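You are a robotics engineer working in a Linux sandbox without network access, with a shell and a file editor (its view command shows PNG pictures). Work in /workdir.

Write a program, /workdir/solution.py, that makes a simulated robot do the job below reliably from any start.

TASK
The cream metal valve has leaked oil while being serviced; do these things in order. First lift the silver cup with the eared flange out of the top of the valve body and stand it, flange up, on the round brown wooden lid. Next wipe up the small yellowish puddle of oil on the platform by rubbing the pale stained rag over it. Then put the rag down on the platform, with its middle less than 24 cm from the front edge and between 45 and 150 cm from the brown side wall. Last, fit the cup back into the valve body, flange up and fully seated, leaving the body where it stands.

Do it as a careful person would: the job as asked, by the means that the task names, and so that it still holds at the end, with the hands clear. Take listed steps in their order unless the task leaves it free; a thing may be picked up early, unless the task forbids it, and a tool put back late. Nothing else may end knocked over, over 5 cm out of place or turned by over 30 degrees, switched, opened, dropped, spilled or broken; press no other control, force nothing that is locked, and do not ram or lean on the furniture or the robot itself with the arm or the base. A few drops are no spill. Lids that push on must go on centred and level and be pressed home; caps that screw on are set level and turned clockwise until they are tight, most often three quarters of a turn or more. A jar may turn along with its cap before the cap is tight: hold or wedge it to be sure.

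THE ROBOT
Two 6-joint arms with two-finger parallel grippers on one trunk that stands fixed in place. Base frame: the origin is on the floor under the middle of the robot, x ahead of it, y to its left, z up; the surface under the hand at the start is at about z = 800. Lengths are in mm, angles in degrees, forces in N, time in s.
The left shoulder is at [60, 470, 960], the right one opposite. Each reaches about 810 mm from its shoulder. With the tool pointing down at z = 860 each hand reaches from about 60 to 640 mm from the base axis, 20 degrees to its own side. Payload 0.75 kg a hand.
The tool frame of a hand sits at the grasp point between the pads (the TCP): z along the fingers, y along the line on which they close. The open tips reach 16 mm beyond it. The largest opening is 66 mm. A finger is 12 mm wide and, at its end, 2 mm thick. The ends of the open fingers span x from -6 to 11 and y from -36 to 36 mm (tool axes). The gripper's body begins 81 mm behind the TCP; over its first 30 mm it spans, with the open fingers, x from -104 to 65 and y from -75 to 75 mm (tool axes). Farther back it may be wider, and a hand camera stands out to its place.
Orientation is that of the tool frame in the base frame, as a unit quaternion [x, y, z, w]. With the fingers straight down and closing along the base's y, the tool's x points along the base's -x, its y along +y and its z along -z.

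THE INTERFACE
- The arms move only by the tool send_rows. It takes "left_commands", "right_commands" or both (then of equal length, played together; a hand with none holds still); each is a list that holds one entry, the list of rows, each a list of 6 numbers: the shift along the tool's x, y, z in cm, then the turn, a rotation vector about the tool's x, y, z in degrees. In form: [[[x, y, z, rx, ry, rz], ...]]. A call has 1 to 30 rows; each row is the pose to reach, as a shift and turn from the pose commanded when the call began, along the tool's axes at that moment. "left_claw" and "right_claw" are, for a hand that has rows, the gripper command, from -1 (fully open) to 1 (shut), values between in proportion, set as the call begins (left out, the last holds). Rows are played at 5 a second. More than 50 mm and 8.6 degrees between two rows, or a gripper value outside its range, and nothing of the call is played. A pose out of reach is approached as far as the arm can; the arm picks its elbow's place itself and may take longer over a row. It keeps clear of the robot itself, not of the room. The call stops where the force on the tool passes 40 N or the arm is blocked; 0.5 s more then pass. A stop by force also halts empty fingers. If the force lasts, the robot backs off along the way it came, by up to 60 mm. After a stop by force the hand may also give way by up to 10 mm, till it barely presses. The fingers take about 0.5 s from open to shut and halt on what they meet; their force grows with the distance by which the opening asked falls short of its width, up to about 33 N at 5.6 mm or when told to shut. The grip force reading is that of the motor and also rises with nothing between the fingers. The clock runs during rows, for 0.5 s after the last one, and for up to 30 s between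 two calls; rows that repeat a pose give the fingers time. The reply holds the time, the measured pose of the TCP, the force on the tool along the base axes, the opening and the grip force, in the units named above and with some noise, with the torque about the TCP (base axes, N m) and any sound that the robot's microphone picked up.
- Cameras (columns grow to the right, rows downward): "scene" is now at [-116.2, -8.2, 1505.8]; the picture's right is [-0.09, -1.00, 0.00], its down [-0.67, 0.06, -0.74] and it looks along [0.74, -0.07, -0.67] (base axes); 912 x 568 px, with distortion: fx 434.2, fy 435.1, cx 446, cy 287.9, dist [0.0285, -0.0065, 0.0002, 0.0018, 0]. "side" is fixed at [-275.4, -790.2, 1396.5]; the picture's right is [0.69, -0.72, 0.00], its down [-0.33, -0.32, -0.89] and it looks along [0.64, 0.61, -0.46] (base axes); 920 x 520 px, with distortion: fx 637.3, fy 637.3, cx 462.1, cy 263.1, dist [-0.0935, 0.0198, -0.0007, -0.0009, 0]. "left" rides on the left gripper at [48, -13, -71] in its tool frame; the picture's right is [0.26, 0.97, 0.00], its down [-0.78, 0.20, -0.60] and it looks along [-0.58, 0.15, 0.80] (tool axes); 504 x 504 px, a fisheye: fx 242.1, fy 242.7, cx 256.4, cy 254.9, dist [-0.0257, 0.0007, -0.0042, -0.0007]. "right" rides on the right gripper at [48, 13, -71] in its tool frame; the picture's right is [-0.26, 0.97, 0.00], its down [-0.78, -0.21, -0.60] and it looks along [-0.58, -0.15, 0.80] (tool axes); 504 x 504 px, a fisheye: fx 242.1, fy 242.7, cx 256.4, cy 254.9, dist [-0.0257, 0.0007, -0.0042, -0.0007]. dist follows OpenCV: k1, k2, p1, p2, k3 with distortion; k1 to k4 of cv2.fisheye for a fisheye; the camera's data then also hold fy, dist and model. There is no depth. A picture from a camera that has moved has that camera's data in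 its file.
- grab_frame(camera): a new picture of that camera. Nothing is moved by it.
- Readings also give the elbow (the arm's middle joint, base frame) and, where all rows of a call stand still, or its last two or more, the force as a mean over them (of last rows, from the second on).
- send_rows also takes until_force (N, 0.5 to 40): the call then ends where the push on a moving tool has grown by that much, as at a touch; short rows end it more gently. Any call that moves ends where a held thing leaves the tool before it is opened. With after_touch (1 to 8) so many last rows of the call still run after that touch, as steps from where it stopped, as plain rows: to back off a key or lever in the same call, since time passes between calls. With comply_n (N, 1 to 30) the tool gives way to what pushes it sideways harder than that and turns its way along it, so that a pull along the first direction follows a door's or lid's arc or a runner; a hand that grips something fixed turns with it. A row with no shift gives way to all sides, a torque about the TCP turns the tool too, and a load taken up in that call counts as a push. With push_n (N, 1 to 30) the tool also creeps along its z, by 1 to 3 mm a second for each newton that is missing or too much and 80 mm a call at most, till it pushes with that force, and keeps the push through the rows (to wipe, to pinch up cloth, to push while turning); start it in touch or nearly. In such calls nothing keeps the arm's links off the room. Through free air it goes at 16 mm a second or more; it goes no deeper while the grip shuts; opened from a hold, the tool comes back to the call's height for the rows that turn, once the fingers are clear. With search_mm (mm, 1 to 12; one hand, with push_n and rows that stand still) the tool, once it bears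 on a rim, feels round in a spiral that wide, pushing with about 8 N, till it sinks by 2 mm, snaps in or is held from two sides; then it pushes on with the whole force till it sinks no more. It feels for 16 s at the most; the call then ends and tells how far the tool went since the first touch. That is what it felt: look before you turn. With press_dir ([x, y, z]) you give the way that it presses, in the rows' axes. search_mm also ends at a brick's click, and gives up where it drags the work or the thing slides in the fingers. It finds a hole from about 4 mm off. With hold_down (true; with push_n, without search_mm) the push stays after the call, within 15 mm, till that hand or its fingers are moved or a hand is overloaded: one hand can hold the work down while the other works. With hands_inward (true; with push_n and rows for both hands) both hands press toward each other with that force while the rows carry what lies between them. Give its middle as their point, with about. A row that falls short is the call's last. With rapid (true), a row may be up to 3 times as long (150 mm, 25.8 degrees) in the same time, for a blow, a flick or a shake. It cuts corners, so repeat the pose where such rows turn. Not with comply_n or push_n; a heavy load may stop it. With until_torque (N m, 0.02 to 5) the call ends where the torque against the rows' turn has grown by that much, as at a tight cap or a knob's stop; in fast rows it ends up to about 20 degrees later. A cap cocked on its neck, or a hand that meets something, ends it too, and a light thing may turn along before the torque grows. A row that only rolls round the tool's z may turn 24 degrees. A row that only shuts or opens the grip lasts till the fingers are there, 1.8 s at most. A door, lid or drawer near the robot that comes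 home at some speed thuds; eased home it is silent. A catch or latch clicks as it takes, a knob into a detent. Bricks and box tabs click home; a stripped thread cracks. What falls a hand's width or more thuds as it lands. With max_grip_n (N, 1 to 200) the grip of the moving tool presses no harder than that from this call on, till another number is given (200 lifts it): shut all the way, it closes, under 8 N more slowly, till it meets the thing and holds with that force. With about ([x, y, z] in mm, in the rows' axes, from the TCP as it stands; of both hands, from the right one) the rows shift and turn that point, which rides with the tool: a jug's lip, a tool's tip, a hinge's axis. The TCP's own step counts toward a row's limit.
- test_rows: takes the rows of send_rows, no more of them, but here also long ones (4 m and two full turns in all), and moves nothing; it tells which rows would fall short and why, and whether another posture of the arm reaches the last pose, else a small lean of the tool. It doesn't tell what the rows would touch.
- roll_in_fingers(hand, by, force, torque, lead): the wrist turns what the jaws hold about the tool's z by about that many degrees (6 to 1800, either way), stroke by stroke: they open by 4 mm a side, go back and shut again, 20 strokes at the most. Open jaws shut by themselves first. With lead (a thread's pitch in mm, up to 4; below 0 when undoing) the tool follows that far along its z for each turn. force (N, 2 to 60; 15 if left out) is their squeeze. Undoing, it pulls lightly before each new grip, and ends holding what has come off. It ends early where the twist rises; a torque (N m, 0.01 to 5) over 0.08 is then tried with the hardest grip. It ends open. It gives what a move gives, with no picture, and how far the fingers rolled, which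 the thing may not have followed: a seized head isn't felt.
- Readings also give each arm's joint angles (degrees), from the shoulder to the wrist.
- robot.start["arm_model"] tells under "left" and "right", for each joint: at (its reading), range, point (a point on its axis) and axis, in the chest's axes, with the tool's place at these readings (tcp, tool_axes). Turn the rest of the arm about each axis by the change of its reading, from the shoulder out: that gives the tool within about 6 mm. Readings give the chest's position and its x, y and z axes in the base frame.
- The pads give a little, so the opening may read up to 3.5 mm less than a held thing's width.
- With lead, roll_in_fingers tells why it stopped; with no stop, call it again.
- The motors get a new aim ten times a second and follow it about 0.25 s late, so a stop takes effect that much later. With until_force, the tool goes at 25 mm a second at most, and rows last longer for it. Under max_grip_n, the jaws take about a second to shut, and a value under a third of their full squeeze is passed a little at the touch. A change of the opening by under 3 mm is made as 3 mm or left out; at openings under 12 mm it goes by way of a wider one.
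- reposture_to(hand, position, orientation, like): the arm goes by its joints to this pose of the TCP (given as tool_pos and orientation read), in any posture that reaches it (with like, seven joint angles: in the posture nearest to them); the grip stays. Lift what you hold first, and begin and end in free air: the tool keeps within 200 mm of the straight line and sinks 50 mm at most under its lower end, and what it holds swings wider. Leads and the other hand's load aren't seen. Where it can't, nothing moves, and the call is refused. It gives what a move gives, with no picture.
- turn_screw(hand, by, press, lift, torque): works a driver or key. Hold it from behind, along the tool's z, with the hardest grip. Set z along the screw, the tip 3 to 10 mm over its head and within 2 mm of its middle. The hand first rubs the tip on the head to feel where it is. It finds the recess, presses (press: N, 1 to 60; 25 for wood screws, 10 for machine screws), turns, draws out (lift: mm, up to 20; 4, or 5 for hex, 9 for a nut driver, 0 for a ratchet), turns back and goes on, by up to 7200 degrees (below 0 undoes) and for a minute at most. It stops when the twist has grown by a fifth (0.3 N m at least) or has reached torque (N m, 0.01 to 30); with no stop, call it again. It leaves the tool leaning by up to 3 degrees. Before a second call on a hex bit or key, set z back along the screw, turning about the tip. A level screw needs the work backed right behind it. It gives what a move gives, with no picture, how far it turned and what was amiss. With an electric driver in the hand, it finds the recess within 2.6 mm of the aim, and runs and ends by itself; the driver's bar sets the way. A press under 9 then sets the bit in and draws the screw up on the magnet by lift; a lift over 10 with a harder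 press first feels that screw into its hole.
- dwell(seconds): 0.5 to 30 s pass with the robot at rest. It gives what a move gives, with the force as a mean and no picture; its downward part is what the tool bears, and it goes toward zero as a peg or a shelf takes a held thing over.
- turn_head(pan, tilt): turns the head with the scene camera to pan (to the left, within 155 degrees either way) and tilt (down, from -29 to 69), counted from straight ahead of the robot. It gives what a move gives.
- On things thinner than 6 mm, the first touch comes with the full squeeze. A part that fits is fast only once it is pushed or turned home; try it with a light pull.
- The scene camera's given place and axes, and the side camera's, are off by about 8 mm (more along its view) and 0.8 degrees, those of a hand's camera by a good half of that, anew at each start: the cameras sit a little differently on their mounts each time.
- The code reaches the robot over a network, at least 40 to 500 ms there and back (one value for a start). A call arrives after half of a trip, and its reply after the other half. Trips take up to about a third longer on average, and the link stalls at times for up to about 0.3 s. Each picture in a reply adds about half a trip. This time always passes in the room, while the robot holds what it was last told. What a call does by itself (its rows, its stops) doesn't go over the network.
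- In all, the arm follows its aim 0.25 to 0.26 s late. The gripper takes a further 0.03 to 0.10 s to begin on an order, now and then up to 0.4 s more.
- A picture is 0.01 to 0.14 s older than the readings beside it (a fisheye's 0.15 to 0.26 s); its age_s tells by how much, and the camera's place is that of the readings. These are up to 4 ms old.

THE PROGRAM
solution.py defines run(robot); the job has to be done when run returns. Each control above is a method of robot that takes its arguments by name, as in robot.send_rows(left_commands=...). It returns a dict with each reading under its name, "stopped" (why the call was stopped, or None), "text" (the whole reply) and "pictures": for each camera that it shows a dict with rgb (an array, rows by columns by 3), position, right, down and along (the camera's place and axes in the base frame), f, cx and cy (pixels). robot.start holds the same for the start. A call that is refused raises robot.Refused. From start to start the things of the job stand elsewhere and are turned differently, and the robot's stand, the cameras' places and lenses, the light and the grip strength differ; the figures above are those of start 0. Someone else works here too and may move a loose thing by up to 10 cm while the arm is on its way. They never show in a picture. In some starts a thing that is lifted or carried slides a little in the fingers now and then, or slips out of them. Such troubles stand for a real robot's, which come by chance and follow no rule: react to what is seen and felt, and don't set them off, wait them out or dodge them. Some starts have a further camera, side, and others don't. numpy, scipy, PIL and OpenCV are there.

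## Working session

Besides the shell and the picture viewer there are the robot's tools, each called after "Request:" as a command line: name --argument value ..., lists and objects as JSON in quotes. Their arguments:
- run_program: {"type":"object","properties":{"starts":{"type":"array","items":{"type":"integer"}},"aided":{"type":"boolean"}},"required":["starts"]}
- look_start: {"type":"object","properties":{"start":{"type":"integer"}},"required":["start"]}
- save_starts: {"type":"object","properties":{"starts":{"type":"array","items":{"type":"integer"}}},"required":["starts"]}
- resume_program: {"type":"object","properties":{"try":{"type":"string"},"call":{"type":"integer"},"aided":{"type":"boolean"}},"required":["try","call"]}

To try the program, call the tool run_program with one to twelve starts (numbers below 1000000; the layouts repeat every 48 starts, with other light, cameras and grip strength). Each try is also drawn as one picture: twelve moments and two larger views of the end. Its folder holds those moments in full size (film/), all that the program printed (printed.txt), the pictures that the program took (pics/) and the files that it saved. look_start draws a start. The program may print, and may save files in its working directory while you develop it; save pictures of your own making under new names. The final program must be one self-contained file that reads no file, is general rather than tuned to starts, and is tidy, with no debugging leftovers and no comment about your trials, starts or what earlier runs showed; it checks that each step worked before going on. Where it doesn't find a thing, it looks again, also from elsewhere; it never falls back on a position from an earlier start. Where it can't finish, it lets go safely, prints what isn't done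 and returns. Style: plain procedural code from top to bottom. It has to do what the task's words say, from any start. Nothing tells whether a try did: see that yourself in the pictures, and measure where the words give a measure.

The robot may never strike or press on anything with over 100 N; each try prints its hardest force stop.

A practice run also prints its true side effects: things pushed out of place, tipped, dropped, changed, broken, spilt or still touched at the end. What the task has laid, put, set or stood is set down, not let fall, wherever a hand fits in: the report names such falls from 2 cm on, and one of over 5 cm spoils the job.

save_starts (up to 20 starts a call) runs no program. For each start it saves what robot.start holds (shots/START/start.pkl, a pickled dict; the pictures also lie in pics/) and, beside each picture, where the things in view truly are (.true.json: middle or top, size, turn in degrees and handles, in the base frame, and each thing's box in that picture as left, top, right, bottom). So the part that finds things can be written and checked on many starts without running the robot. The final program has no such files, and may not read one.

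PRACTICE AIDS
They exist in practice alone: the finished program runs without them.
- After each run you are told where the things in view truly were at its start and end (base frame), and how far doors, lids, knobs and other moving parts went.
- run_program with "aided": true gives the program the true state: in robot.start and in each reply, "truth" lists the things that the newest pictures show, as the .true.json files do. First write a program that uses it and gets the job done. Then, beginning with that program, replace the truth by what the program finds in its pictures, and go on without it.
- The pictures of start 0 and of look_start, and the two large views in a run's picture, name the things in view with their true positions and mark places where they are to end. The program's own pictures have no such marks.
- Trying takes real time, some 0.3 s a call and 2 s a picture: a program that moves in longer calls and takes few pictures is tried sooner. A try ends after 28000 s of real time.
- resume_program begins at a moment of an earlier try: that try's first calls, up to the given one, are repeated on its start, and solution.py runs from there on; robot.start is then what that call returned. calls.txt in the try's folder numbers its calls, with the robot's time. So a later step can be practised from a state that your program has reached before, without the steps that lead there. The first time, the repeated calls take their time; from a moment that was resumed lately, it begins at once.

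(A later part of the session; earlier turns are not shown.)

Request:
run_program --starts '[15,18,20,21]' --aided true

```text
start 15: the program ran to its end; ended at 685 s after 338 calls; force stops 0; side effects: valve cup was dropped, not set down; picture: runs/025_start15/film.png
truly, at the start (base frame, mm): flanged cup middle [413.0, 108.0, 905.0], turned -18.0 degrees; wooden lid middle [291.0, 291.0, 819.0], turned 81.0 degrees; wiping rag middle [579.0, -328.0, 806.0], its own corners [[458.0, -243.0, 801.0], [508.0, -422.0, 801.0], [663.0, -464.0, 801.0], [610.0, -190.0, 801.0]], 78% lying open; platform front strip top [340.0, -200.0, 800.0], turned -90.0 degrees; valve body seat top [414.0, 116.0, 877.0], turned -6.0 degrees; valve body middle [412.0, 109.0, 841.0], turned -6.0 degrees; flake of brake lining middle [548.0, 296.0, 801.0], turned -82.0 degrees; oily cotton waste middle [639.0, 173.0, 819.0]
truly, at the end (base frame, mm): flanged cup middle [414.0, 109.0, 905.0], turned -16.0 degrees; wooden lid middle [293.0, 290.0, 819.0], turned 83.0 degrees; wiping rag middle [579.0, -328.0, 806.0], its own corners [[458.0, -243.0, 801.0], [508.0, -422.0, 801.0], [663.0, -464.0, 801.0], [610.0, -190.0, 801.0]], 78% lying open; platform front strip top [340.0, -200.0, 800.0], turned -90.0 degrees; valve body seat top [414.0, 115.0, 877.0], turned -5.0 degrees; wire brush middle [515.0, -650.0, 820.0], turned -86.0 degrees; flake of brake lining middle [548.0, 296.0, 801.0], turned -82.0 degrees; degreaser spray trigger middle [527.0, -816.0, 1025.0], turned to -0.0 degrees (shut 0.0, open 20.0); valve body middle [412.0, 107.0, 841.0], turned -5.0 degrees; pale cotton waste middle [635.0, 380.0, 825.0]; plaster chip middle [576.0,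 249.0, 802.0], turned -60.0 degrees
truly, parts that move: degreaser spray trigger turns from 0 (shut) to 20 (open) degrees: -0 at the start, -0 to -0 on the way, -0 at the end

start 18: the program ran to its end; ended at 1522 s after 670 calls; force stops 0; side effects: valve cup was dropped, not set down; picture: runs/025_start18/film.png
truly, at the start (base frame, mm): flanged cup middle [433.0, 126.0, 905.0], turned 143.0 degrees; wooden lid middle [270.0, 275.0, 819.0], turned 158.0 degrees; wiping rag middle [579.0, -178.0, 806.0], its own corners [[458.0, -94.0, 801.0], [508.0, -272.0, 801.0], [663.0, -314.0, 801.0], [610.0, -40.0, 801.0]], 78% lying open; platform front strip top [340.0, -50.0, 800.0], turned -90.0 degrees; valve body seat top [429.0, 119.0, 877.0], turned 155.0 degrees; valve body middle [433.0, 125.0, 841.0], turned 155.0 degrees
truly, at the end (base frame, mm): flanged cup middle [402.0, 333.0, 842.0], turned -44.0 degrees; wooden lid middle [271.0, 277.0, 819.0], turned 153.0 degrees; wiping rag middle [579.0, -178.0, 806.0], its own corners [[458.0, -94.0, 801.0], [508.0, -272.0, 801.0], [663.0, -314.0, 801.0], [610.0, -40.0, 801.0]], 78% lying open; platform front strip top [340.0, -50.0, 800.0], turned -90.0 degrees; valve body seat top [426.0, 115.0, 877.0], turned 163.0 degrees; degreaser spray trigger middle [527.0, -666.0, 1025.0], turned to -0.0 degrees (shut 0.0, open 20.0); wire brush middle [515.0, -500.0, 820.0], turned -86.0 degrees; flake of brake lining middle [548.0, 445.0, 801.0], turned -82.0 degrees; degreaser spray middle [540.0, -700.0, 935.0], turned -70.0 degrees; plaster chip middle [576.0, 399.0, 802.0], turned -60.0 degrees; pale cotton waste middle [616.0, 524.0, 825.0]; nut middle [614.0, -515.0,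 818.0], turned -50.0 degrees; valve body middle [429.0, 122.0, 841.0], turned 163.0 degrees; lid middle [670.0, -675.0, 953.0], turned 110.0 degrees; steel parts dish middle [640.0, -530.0, 821.0], turned -90.0 degrees; oily cotton waste middle [639.0, 323.0, 819.0]
truly, parts that move: degreaser spray trigger turns from 0 (shut) to 20 (open) degrees: -0 at the start, -0 to -0 on the way, -0 at the end
the cup doesn't go home in the body

start 20: the program ran to its end; ended at 1478 s after 678 calls; force stops 0; side effects: none; picture: runs/025_start20/film.png
truly, at the start (base frame, mm): flanged cup middle [380.0, 109.0, 905.0], turned -144.0 degrees; wooden lid middle [308.0, 327.0, 819.0], turned 144.0 degrees; wiping rag middle [579.0, -178.0, 806.0], its own corners [[458.0, -93.0, 801.0], [508.0, -272.0, 801.0], [663.0, -314.0, 801.0], [610.0, -40.0, 801.0]], 78% lying open; platform front strip top [340.0, -50.0, 800.0], turned -90.0 degrees; valve body seat top [386.0, 104.0, 877.0], turned -132.0 degrees; valve body middle [381.0, 110.0, 841.0], turned -132.0 degrees; oily cotton waste middle [639.0, 323.0, 819.0]
truly, at the end (base frame, mm): flanged cup middle [348.0, 446.0, 842.0], turned 9.0 degrees; wooden lid middle [307.0, 324.0, 819.0], turned 141.0 degrees; wiping rag middle [579.0, -178.0, 806.0], its own corners [[458.0, -93.0, 801.0], [508.0, -272.0, 801.0], [663.0, -314.0, 801.0], [610.0, -40.0, 801.0]], 78% lying open; platform front strip top [340.0, -50.0, 800.0], turned -90.0 degrees; valve body seat top [385.0, 104.0, 877.0], turned -132.0 degrees; degreaser spray trigger middle [527.0, -666.0, 1025.0], turned to -0.0 degrees (shut 0.0, open 20.0); wire brush middle [515.0, -500.0, 820.0], turned -86.0 degrees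; flake of brake lining middle [548.0, 446.0, 801.0], turned -82.0 degrees; degreaser spray middle [540.0, -700.0, 935.0], turned -70.0 degrees; pale cotton waste middle [616.0, 524.0, 825.0]; nut middle [614.0, -515.0, 818.0], turned -50.0 degrees; valve body middle [380.0, 110.0, 841.0], turned -132.0 degrees; lid middle [670.0, -675.0, 953.0], turned 110.0 degrees; oily cotton waste middle [639.0, 323.0, 819.0]
truly, parts that move: degreaser spray trigger turns from 0 (shut) to 20 (open) degrees: -0 at the start, -0 to -0 on the way, -0 at the end
the cup doesn't go home in the body

start 21: the program ran to its end; ended at 1472 s after 641 calls; force stops 0; side effects: none; picture: runs/025_start21/film.png
truly, at the start (base frame, mm): flanged cup middle [387.0, 15.0, 905.0], turned 39.0 degrees; wooden lid middle [362.0, 222.0, 819.0], turned 129.0 degrees; wiping rag middle [579.0, -278.0, 806.0], its own corners [[458.0, -193.0, 801.0], [508.0, -372.0, 801.0], [663.0, -414.0, 801.0], [610.0, -140.0, 801.0]], 78% lying open; platform front strip top [340.0, -150.0, 800.0], turned -90.0 degrees; valve body seat top [382.0, 21.0, 877.0], turned 51.0 degrees; valve body middle [387.0, 15.0, 841.0], turned 51.0 degrees
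truly, at the end (base frame, mm): flanged cup middle [389.0, 11.0, 905.0], turned 39.0 degrees; wooden lid middle [367.0, 218.0, 819.0], turned 120.0 degrees; wiping rag middle [579.0, -278.0, 806.0], its own corners [[458.0, -193.0, 801.0], [508.0, -372.0, 801.0], [663.0, -414.0, 801.0], [610.0, -140.0, 801.0]], 78% lying open; platform front strip top [340.0, -150.0, 800.0], turned -90.0 degrees; valve body seat top [385.0, 16.0, 877.0], turned 51.0 degrees; degreaser spray trigger middle [527.0, -766.0, 1025.0], turned to -0.0 degrees (shut 0.0, open 20.0); wire brush middle [515.0, -600.0, 820.0], turned -86.0 degrees; flake of brake lining middle [548.0, 346.0, 801.0], turned -82.0 degrees; pale cotton waste middle [616.0, 424.0, 825.0]; plaster chip middle [576.0, 299.0, 802.0], turned -60.0 degrees; nut middle [614.0, -615.0, 818.0], turned -50.0 degrees
truly, parts that move: degreaser spray trigger turns from 0 (shut) to 20 (open) degrees: -0 at the start, -0 to -0 on the way, -0 at the end
```

```bash
cd /workdir/dev; python3 brief.py 025 | sed "s/(cup isn't between the)//g"
```

```text
15 s0.84 | drop 129/1/0 e89 MISHAP@19 h0.81 t12..12 d22..22 r30 s0.17 | drop 90/0/0 e114 T0@322,397,828 MISHAP@27 h0.80 t27..27 d23..23 r32 s0.09 | side 0/0/-135 e78 T180@492,336,828 s0.72 | drop 90/0/0 e97 T64@483,470,838 MISHAP@40 h0.76 t25..25 d23..23 r31 s0.11 | side 0/0/-135 e145 T180@368,679,828 s0.69 =[375.0, -94.4, 56.6] | body 90/0/0 e97 T64@483,467,838 h0.75 t26..26 d22..23 r31 s0.82 touch1 =[0.9, 0.6, 0.3]
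18 s0.82 | drop 52/1/0 e85 MISHAP@19 h0.71 t14..14 d24..24 r31 s0.19 | drop 52/1/0 e117 T0@367,250,828 MISHAP@27 h0.77 t14..14 d22..22 r31 s0.51 | drop 52/1/0 e126 T0@389,227,828 MISHAP@35 h0.76 t15..15 d22..22 r31 s0.09 | drop -90/0/-10 e107 T77@367,328,842 MISHAP@43(cup has slid in) h0.38 t14..14 d21..21 r32 s0.64 | body -90/0/-10 e106 T77@370,326,842 MISHAP@49(cup has slid in) h0.41 t14..14 d22..22 r32 s0.63 =[202.1, -26.2, 70.7] | body -90/0/-10 e105 T77@372,326,842 MISHAP@54(cup has slid in) h0.38 t13..13 d22..22 r32 s0.68 =[202.3, -26.4, 70.4] | body -90/0/-10 e105 T77@374,327,842 MISHAP@59(cup has slid in) h0.42 t12..12 d23..23 r32 s0.62 =[201.6, -25.7, 70.8] | body -90/0/-10 e104 T77@379,329,842 MISHAP@64(cup has slid in) h0.28 t16..16 d23..23 r32 s0.64 =[200.2, -26.0, 70.4] | body -90/0/-10 e103 T77@382,327,842 MISHAP@69(cup has slid in) h0.41 t12..12 d22..22 r32 s0.65 =[202.4, -25.4, 70.5] | body -90/0/-10 e103 T77@383,330,842 MISHAP@74(cup has slid in) h0.41 t14..14 d21..21 r32 s0.64 =[200.4, -25.0, 70.7] | body -90/0/-10 e102 T77@386,329,842 MISHAP@79(cup has slid in) h0.37 t12..12 d23..23 r32 s0.65 =[199.5, -25.0, 70.7] | body -90/0/-10 e100 T77@391,329,842 MISHAP@84(cup has slid in) h0.34 t13..13 d21..21 r32 s0.62 =[198.7, -24.8, 70.3] | body -90/0/-10 e98 T77@396,330,842 MISHAP@89(cup has slid in) h0.34 t13..13 d21..21 r32 s0.64 =[198.6, -24.9, 70.6] | body -90/0/-10 e98 T77@399,331,842 MISHAP@94(cup has slid in) h0.33 t13..13 d22..22 r32 s0.66 =[199.3, -24.7, 70.2]
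20 s0.81 | drop -90/1/0 e109 MISHAP@19 h0.69 t14..14 d22..22 r30 s0.17 | drop 52/0/-0 e70 T1@490,95,828 MISHAP@27 h0.76 t20..20 d19..19 r31 s0.17 | drop -104/0/0 e130 T77@354,429,842 MISHAP@35(cup has slid in) h0.48 t12..12 d24..24 r33 s0.58 | drop -104/0/0 e131 T77@350,429,842 MISHAP@41(cup has slid in) h0.46 t14..14 d23..23 r33 s0.61 | body -104/0/0 e131 T77@348,430,842 MISHAP@47(cup has slid in) h0.44 t14..14 d22..22 r33 s0.58 =[300.8, -17.3, 71.8] | body -104/0/0 e132 T77@347,429,842 MISHAP@52(cup has slid in) h0.46 t14..14 d23..23 r33 s0.60 =[300.6, -17.3, 71.4] | body -104/0/0 e132 T77@345,429,842 MISHAP@57(cup has slid in) h0.45 t15..15 d23..23 r34 s0.60 =[306.7, -17.4, 71.9] | body -104/0/0 e130 T77@346,435,842 MISHAP@62(cup has slid in) h0.46 t13..13 d23..23 r34 s0.60 =[307.8, -16.3, 72.2] | body -104/0/0 e130 T77@345,436,842 MISHAP@67(cup has slid in) h0.47 t13..13 d24..24 r33 s0.64 =[310.8, -16.9, 72.1] | body -104/0/0 e128 T77@345,439,842 MISHAP@72(cup has slid in) h0.46 t14..14 d23..23 r33 s0.62 =[311.4, -16.2, 72.4] | body -104/0/0 e128 T77@346,440,842 MISHAP@77(cup has slid in) h0.46 t14..14 d24..24 r33 s0.62 =[314.0, -16.9, 72.7] | body -90/0/0 e122 T77@346,443,842 MISHAP@82(cup has slid in) h0.40 t14..14 d23..23 r33 s0.67 =[316.0, -16.1, 72.4] | body -104/0/0 e125 T77@348,444,842 MISHAP@87(cup has slid in) h0.46 t14..14 d24..24 r34 s0.66 =[317.2, -17.1, 72.7] | body -90/0/0 e119 T77@350,446,842 MISHAP@92(cup has slid in) h0.39 t14..14 d24..24 r33 s0.65 =[318.4, -15.9, 73.0]
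21 s0.84 | drop 90/0/0 e88 MISHAP@19 h0.77 t26..26 d24..24 r31 s0.21 | drop 90/0/0 e132 T0@414,311,828 MISHAP@27 h0.84 t28..28 d21..21 r31 s0.12 | side 30/0/135 e51 T180@484,86,828 s0.54 | drop -76/1/-0 e113 T77@386,475,842 MISHAP@40 h0.80 t6..6 d22..22 r34 s0.11 | side -180/0/165 e110 T180@250,73,828 s0.57 =[428.5, -53.7, 172.8] | side 150/0/-135 e111 T180@377,448,828 s0.70 =[372.3, -72.6, 80.6] | body -104/0/0 e114 T77@380,423,842 MISHAP@56(cup has slid in) h0.36 t10..10 d25..25 r32 s0.72 =[380.0, -73.3, 80.7] | body -104/0/0 e114 T77@375,430,842 MISHAP@61(cup has slid in) h0.42 t12..12 d23..23 r32 s0.70 =[383.9, -73.8, 80.6] | body -104/0/0 e112 T77@377,434,842 MISHAP@66(cup has slid in) h0.40 t12..12 d23..23 r32 s0.69 =[390.4, -74.6, 80.1] | body -104/0/0 e109 T77@379,440,842 MISHAP@71(cup has slid in) h0.41 t10..10 d24..24 r32 s0.70 =[396.3, -74.6, 80.3] | body -104/0/0 e108 T77@377,446,842 MISHAP@76(cup has slid in) h0.41 t13..13 d22..22 r32 s0.43 =[451.8, -111.7, 7.4] | body 90/0/0 e127 T0@378,477,828 STOP@83(e110 left-tool) MISHAP@83 h0.80 t27..27 d21..21 r31 s0.08 =[330.1, -108.6, 6.3] | body 90/1/-0 e111 T0@304,349,828 h0.63 t27..28 d23..22 r31 s0.79 touch1 =[1.9, -0.2, 0.2]
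```

```bash
cd /workdir/dev; ls; wc -l p[0-9]_*.py; cat mk; cat p1_head.py p2_arm.py
```

```text
ba.py
bak
bak2
base.py
brief.py
circ.py
dbg.py
dbg_old.py
drop.py
e1.py
e2.py
e3.py
e4.py
e5.py
e6.py
e7.py
e8.py
e9.py
ed.py
fing.py
fing2.py
fr.py
fr2.py
geo.py
lib.py
m.png
m2.png
mk
mont.py
nowipe.py
p1_head.py
p2_arm.py
p3_cam.py
p4_things.py
p5_find.py
p6_look.py
p7_cup.py
p8_rag.py
p9_job.py
poses0.pkl
pre.py
rec.py
t1.py
t10.py
t11.py
t12.py
t13.py
t14.py
t15.py
t2.py
t3.py
t4.py
t5.py
t6.py
t7.py
t8.py
t9.py
  111 p1_head.py
  165 p2_arm.py
  237 p3_cam.py
  160 p4_things.py
  179 p5_find.py
  113 p6_look.py
  344 p7_cup.py
  132 p8_rag.py
   48 p9_job.py
 1489 total
#!/bin/bash
cd /workdir/dev; (cat p[0-9]_*.py; echo; cat dbg.py; echo "$2"; cat $1) > ../solution.py
"""Service the valve: cup onto the lid, wipe up the oil, lay the rag down, cup back into the body.

Lengths are in mm and angles in degrees. A pose is a 4 x 4 matrix in the base frame.
"""
import contextlib
import functools

import cv2
import numpy as np
from scipy import ndimage, optimize
from scipy.spatial.transform import Rotation

HANDS = ("left", "right")
UP = np.array([0.0, 0.0, 1.0])

# The arms: the readings that are real joints, how far each joint's command has to lead it
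# before it moves, and how far the command lies off it under the arm's own weight.
JOINTS = [0, 1, 3, 4, 5, 6]
JOINT_PLAY = np.array([0.15, 1.05, 0.36, 0.12, 0.2, 0.18])
JOINT_SAG = np.array([0.0, -1.2, -0.4, 0.0, 0.3, 0.0])
MAX_OPENING, RIM_OPENING, SPIGOT_OPENING = 66.0, 36.0, 58.0
TRAVEL_Z = 1010.0
PARKING = {"left": (300.0, 440.0, 1090.0), "right": (300.0, -480.0, 1100.0)}
TIP = np.array([3.0, 0.0, 16.0])  # the middle of the fingertips in the tool frame

# The room.
PLATFORM_Z = 800.0
WORK_AREA, FALL_AREA = (240, 720, -620, 560), (200, 760, -340, 720)  # x from, x to, y from, y to
CELL = 2.0  # the grid of pictures that are laid flat

# The things. The cup's frame is in the middle of its flange's top, with the two legs toward -y.
# The body's frame is in the mouth of its socket, with the threaded stub toward -y.
FLANGE_HALF = [(7.0, 48.5), (11.9, 45.3), (16.4, 40.3), (23.0, 36.0), (29.5, 31.0), (34.6, 25.5), (49.8, 24.0),
               (63.8, 4.2), (63.6, -0.3), (50.4, -17.8), (51.4, -54.0), (37.2, -55.0), (34.4, -23.8), (29.0, -29.2),
               (22.5, -34.4), (15.5, -38.0), (8.0, -40.3), (0.0, -41.1)]
CUP_HEIGHT, WALL_HEIGHT, FLANGE_HEIGHT, SEAT_DEPTH = 56.0, 45.8, 7.7, 8.5
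WALL_RADIUS, SPIGOT_RADIUS = 34.6, 21.0
WALL_GRIPS = [(90, 27.5), (52, 14.5), (129, 14.0), (-90, 15.5), (-104, 15.5), (-76, 15.5)]  # bearing, tilt of the tool
FLANGE_GRIPS = [(90, 39.0), (-38, 55.0), (-142, 55.0), (5, 46.0), (175, 46.0)]  # bearing, radius of the fingertips
HINGES = [(60, 45.6), (120, 45.6), (-90, 55.0)]  # bearing and distance of the edges on which the cup can lie
BODY_HEIGHT, BODY_LEAN, SOCKET_RADIUS = 85.0, 7.0, 23.0
LID_RADIUS, LID_HEIGHT = 65.0, 38.0


class Trouble(Exception):
    """A step can't be finished."""


class Mishap(Exception):
    """An attempt has failed, and another can be made."""


# ---------------------------------------------------------------- poses

def make_pose(position=(0, 0, 0), rotation=np.eye(3)):
    pose = np.eye(4)
    pose[:3, :3] = rotation
    pose[:3, 3] = position
    return pose


def turn(vector):
    return Rotation.from_rotvec(np.asarray(vector, float), degrees=True).as_matrix()


def turn_vector(rotation):
    return Rotation.from_matrix(rotation).as_rotvec(degrees=True)


def apply(pose, points):
    return np.asarray(points, float) @ pose[:3, :3].T + pose[:3, 3]


def shifted(pose, shift):
    return make_pose(pose[:3, 3] + shift, pose[:3, :3])


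def backed(tool, distance):
    return shifted(tool, -distance * tool[:3, 2])


def nudged(pose, step):
    """The pose after a shift and a turn about its own origin, both along the base axes."""
    return make_pose(pose[:3, 3] + step[:3], turn(step[3:]) @ pose[:3, :3])


def difference(start, goal):
    """The step that nudges start into goal."""
    return np.r_[goal[:3, 3] - start[:3, 3], turn_vector(goal[:3, :3] @ start[:3, :3].T)]


def length(vector):
    return np.linalg.norm(vector, axis=-1)


def unit(vector):
    return vector / np.maximum(length(vector), 1e-9)[..., None]


def wrap(angle):
    return (angle + 180.0) % 360.0 - 180.0


def angle_between(a, b):
    return np.degrees(np.arccos(np.clip(np.dot(a, b), -1.0, 1.0)))


def yaw_of(pose):
    return np.degrees(np.arctan2(pose[1, 0], pose[0, 0]))


# ---------------------------------------------------------------- the arms

def new_bot(robot):
    """Everything that is known about the robot."""
    return {"robot": robot, "read": robot.start, "arms": robot.start["arm_model"],
            "chest": np.array(robot.start["chest position"], float), "drift": np.zeros(3),
            "bias": {hand: np.zeros(6) for hand in HANDS},
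            "slack": {hand: np.zeros(6) for hand in HANDS},
            "shut": {hand: False for hand in HANDS},
            "mount": {hand: np.eye(4) for hand in HANDS}}


def forward(bot, hand, angles):
    """The tool's pose at these joint angles, and its change per degree of each joint."""
    model = bot["arms"][hand]
    link = make_pose(bot["chest"])
    axes, points = [], []
    for joint, angle in zip(JOINTS, angles):
        axis, point = unit(np.array(model["axis"][joint])), np.array(model["point"][joint])
        axes.append(link[:3, :3] @ axis)
        points.append(apply(link, point))
        rotation = turn(axis * (angle - model["at"][joint]))
        link = link @ make_pose(point - rotation @ point, rotation)
    pose = link @ make_pose(model["tcp"], turn(turn_vector(np.array(model["tool_axes"]).T)))
    axes = np.array(axes)
    return pose, np.vstack([np.radians(np.cross(axes, pose[:3, 3] - points)).T, axes.T])


def solve_joints(bot, hand, goal, angles):
    """The joint angles near the given ones that bring the tool to goal, or as near as they can."""
    scale = np.array([1, 1, 1, 4, 4, 4.0])
    for _ in range(40):
        pose, jacobian = forward(bot, hand, angles)
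        miss = difference(pose, goal) * scale
        if length(miss) < 0.02:
            break
        jacobian = jacobian * scale[:, None]
        step = np.linalg.solve(jacobian.T @ jacobian + 0.01 * np.eye(6), jacobian.T @ miss)
        angles = angles + step * min(1.0, 15.0 / np.abs(step).max())
    return angles


def read_pose(bot, hand):
    read = bot["read"]
    return make_pose(read[hand + "_tool_pos"], Rotation.from_quat(read[hand + "_orientation"]).as_matrix())


def joint_angles(bot, hand):
    """The true joint angles: the readings, sharpened by the finer reading of the tool's place, and the joints' bias."""
    angles = np.array(bot["read"][hand + "_joint angles"], float)[JOINTS]
    pose, jacobian = forward(bot, hand, angles)
    miss = difference(pose, read_pose(bot, hand))
    return angles + np.linalg.solve(jacobian.T @ jacobian + 8.0 * np.eye(6), jacobian.T @ miss) + bot["bias"][hand]


def tool_pose(bot, hand):
    return forward(bot, hand, joint_angles(bot, hand))[0]


def follow(bot, hand, path, rest=1, **options):
    """Play a list of joint angles, leading each joint by its play in the way that it has to go."""
    start = joint_angles(bot, hand)
    lead = bot["slack"][hand]
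    offset = JOINT_SAG - bot["bias"][hand]
    back = np.linalg.inv(forward(bot, hand, start + offset + lead)[0])
    track = np.vstack([start, path])
    rows = []
    for index in range(1, len(track)):
        ahead = track[min(index + 2, len(track) - 1)] - track[index - 1]
        urge = np.clip((np.abs(ahead) - 0.05) / 0.35, 0.0, 1.0)
        lead = lead + urge * (np.sign(ahead) * JOINT_PLAY - lead)
        row = back @ forward(bot, hand, track[index] + offset + lead)[0]
        rows.append([float(value) for value in np.r_[row[:3, 3] / 10.0, turn_vector(row[:3, :3])]])
    bot["read"] = bot["robot"].send_rows(**{hand + "_commands": [rows + rows[-1:] * rest]}, **options)
    reached = joint_angles(bot, hand)
    log_follow(bot, hand, start, track[-1], reached, lead, rest, options)
    moved = np.clip((np.abs(reached - start) - 0.08) / 0.15, 0.0, 1.0)
    way = np.sign(np.where(np.abs(reached - start) > 1.0, lead, reached - start))
    stuck = np.clip(lead + track[-1] - reached, -JOINT_PLAY, JOINT_PLAY)
    bot["slack"][hand] = stuck + moved * (way * JOINT_PLAY - stuck)
    if bot["read"]["stopped"]:
        bot["slack"][hand] = np.clip(-JOINT_SAG, -JOINT_PLAY, JOINT_PLAY)
        log('  STOPPED', reached, bot["read"][hand + "_contact_force"], bot["read"]["stopped"])
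    return bot["read"]["stopped"]


def posture(bot, hand, goal):
    """The joint angles for goal with the elbow up, and their margin to the ranges' ends, a straight elbow or wrist."""
    model = bot["arms"][hand]
    way = goal[:3, 3] - 200.0 * goal[:3, 2] - shoulder(bot, hand)
    waist = np.degrees(np.arctan2(way[1], way[0])) * model["axis"][0][2]
    angles = np.array([waist, 20.0, 80.0, 0.0, 80.0, 0.0])
    angles[5] = wrap(yaw_of(goal) - yaw_of(forward(bot, hand, angles)[0]))
    angles = wrap(solve_joints(bot, hand, goal, angles))
    low, high = np.array(model["range"], float)[JOINTS].T
    miss = length(difference(forward(bot, hand, angles)[0], goal))
    margin = min(*(angles - low), *(high - angles), 0.45 * (angles[2] - 22.0), angles[4] - 10.0)
    return angles, -miss if miss > 1.0 else float(margin)


def shoulder(bot, hand):
    return bot["chest"] + bot["arms"][hand]["point"][1]


def straight_path(bot, hand, goal, speed):
    """The joint angles, row by row, that take the tool to goal in a straight line with a soft start and end."""
    start, first = tool_pose(bot, hand), joint_angles(bot, hand)
    swing, shift = posture(bot, hand, goal)[0] - first, goal[:3, 3] - start[:3, 3]
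    count = int(np.ceil(max(2.0, 5.0 * length(shift) / speed, (abs(swing[0]) + length(swing[3:])) / 4.5)))
    shares = np.arange(1, count + 1) / count
    path = []
    for share in shares - 0.5 * np.sin(2 * np.pi * shares) / (2 * np.pi):
        angles = first + swing * share
        pose = make_pose(start[:3, 3] + shift * share, forward(bot, hand, angles)[0][:3, :3])
        path.append(solve_joints(bot, hand, pose, angles))
    return path


def move(bot, hand, goal, speed=150.0, rest=1):
    """Go to goal. Returns why it was stopped, or None.

    With the elbow nearly straight, the joints' friction alone can read as a force that stops the arm; then it goes on.
    """
    for _ in range(3):
        path, stopped = straight_path(bot, hand, goal, speed), None
        while path and not stopped:
            stopped, path = follow(bot, hand, path[:27], rest if len(path) <= 27 else 0), path[27:]
        if not stopped or joint_angles(bot, hand)[2] > 70.0:
            break
        speed = min(speed, 40.0)
    return stopped


def settle(bot, hand, goal, tolerance, speed):
    """Go to goal and correct until the readings agree with it."""
    for _ in range(3):
        miss = difference(tool_pose(bot, hand), goal)
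        if length(miss[:2]) < tolerance and abs(miss[2]) < 1.5 * tolerance and length(miss[3:]) < tolerance:
            break
        move(bot, hand, goal, speed)


def press_down(bot, hand, force):
    """Let the hand creep down until it bears on something, for 15 mm or so at most."""
    start = tool_pose(bot, hand)
    down = [float(value) for value in -start[2, :3]]
    gone = 0.0
    for count in range(4):
        bot["read"] = bot["robot"].send_rows(**{hand + "_commands": [[[0.0] * 6] * 5]}, push_n=force, press_dir=down)
        before, gone = gone, start[2, 3] - tool_pose(bot, hand)[2, 3]
        if count > 0 and gone - before < 0.6 or gone > 15.0:
            break


def set_opening(bot, hand, opening):
    claw = 1.0 - 2.0 * opening / MAX_OPENING
    bot["read"] = bot["robot"].send_rows(**{hand + "_commands": [[[0.0] * 6] * 3], hand + "_claw": float(claw)})
    bot["shut"][hand] = opening == 0.0


def holds(bot, hand):
    return bot["shut"][hand] and bot["read"][hand + "_opening"] > 1.0
```

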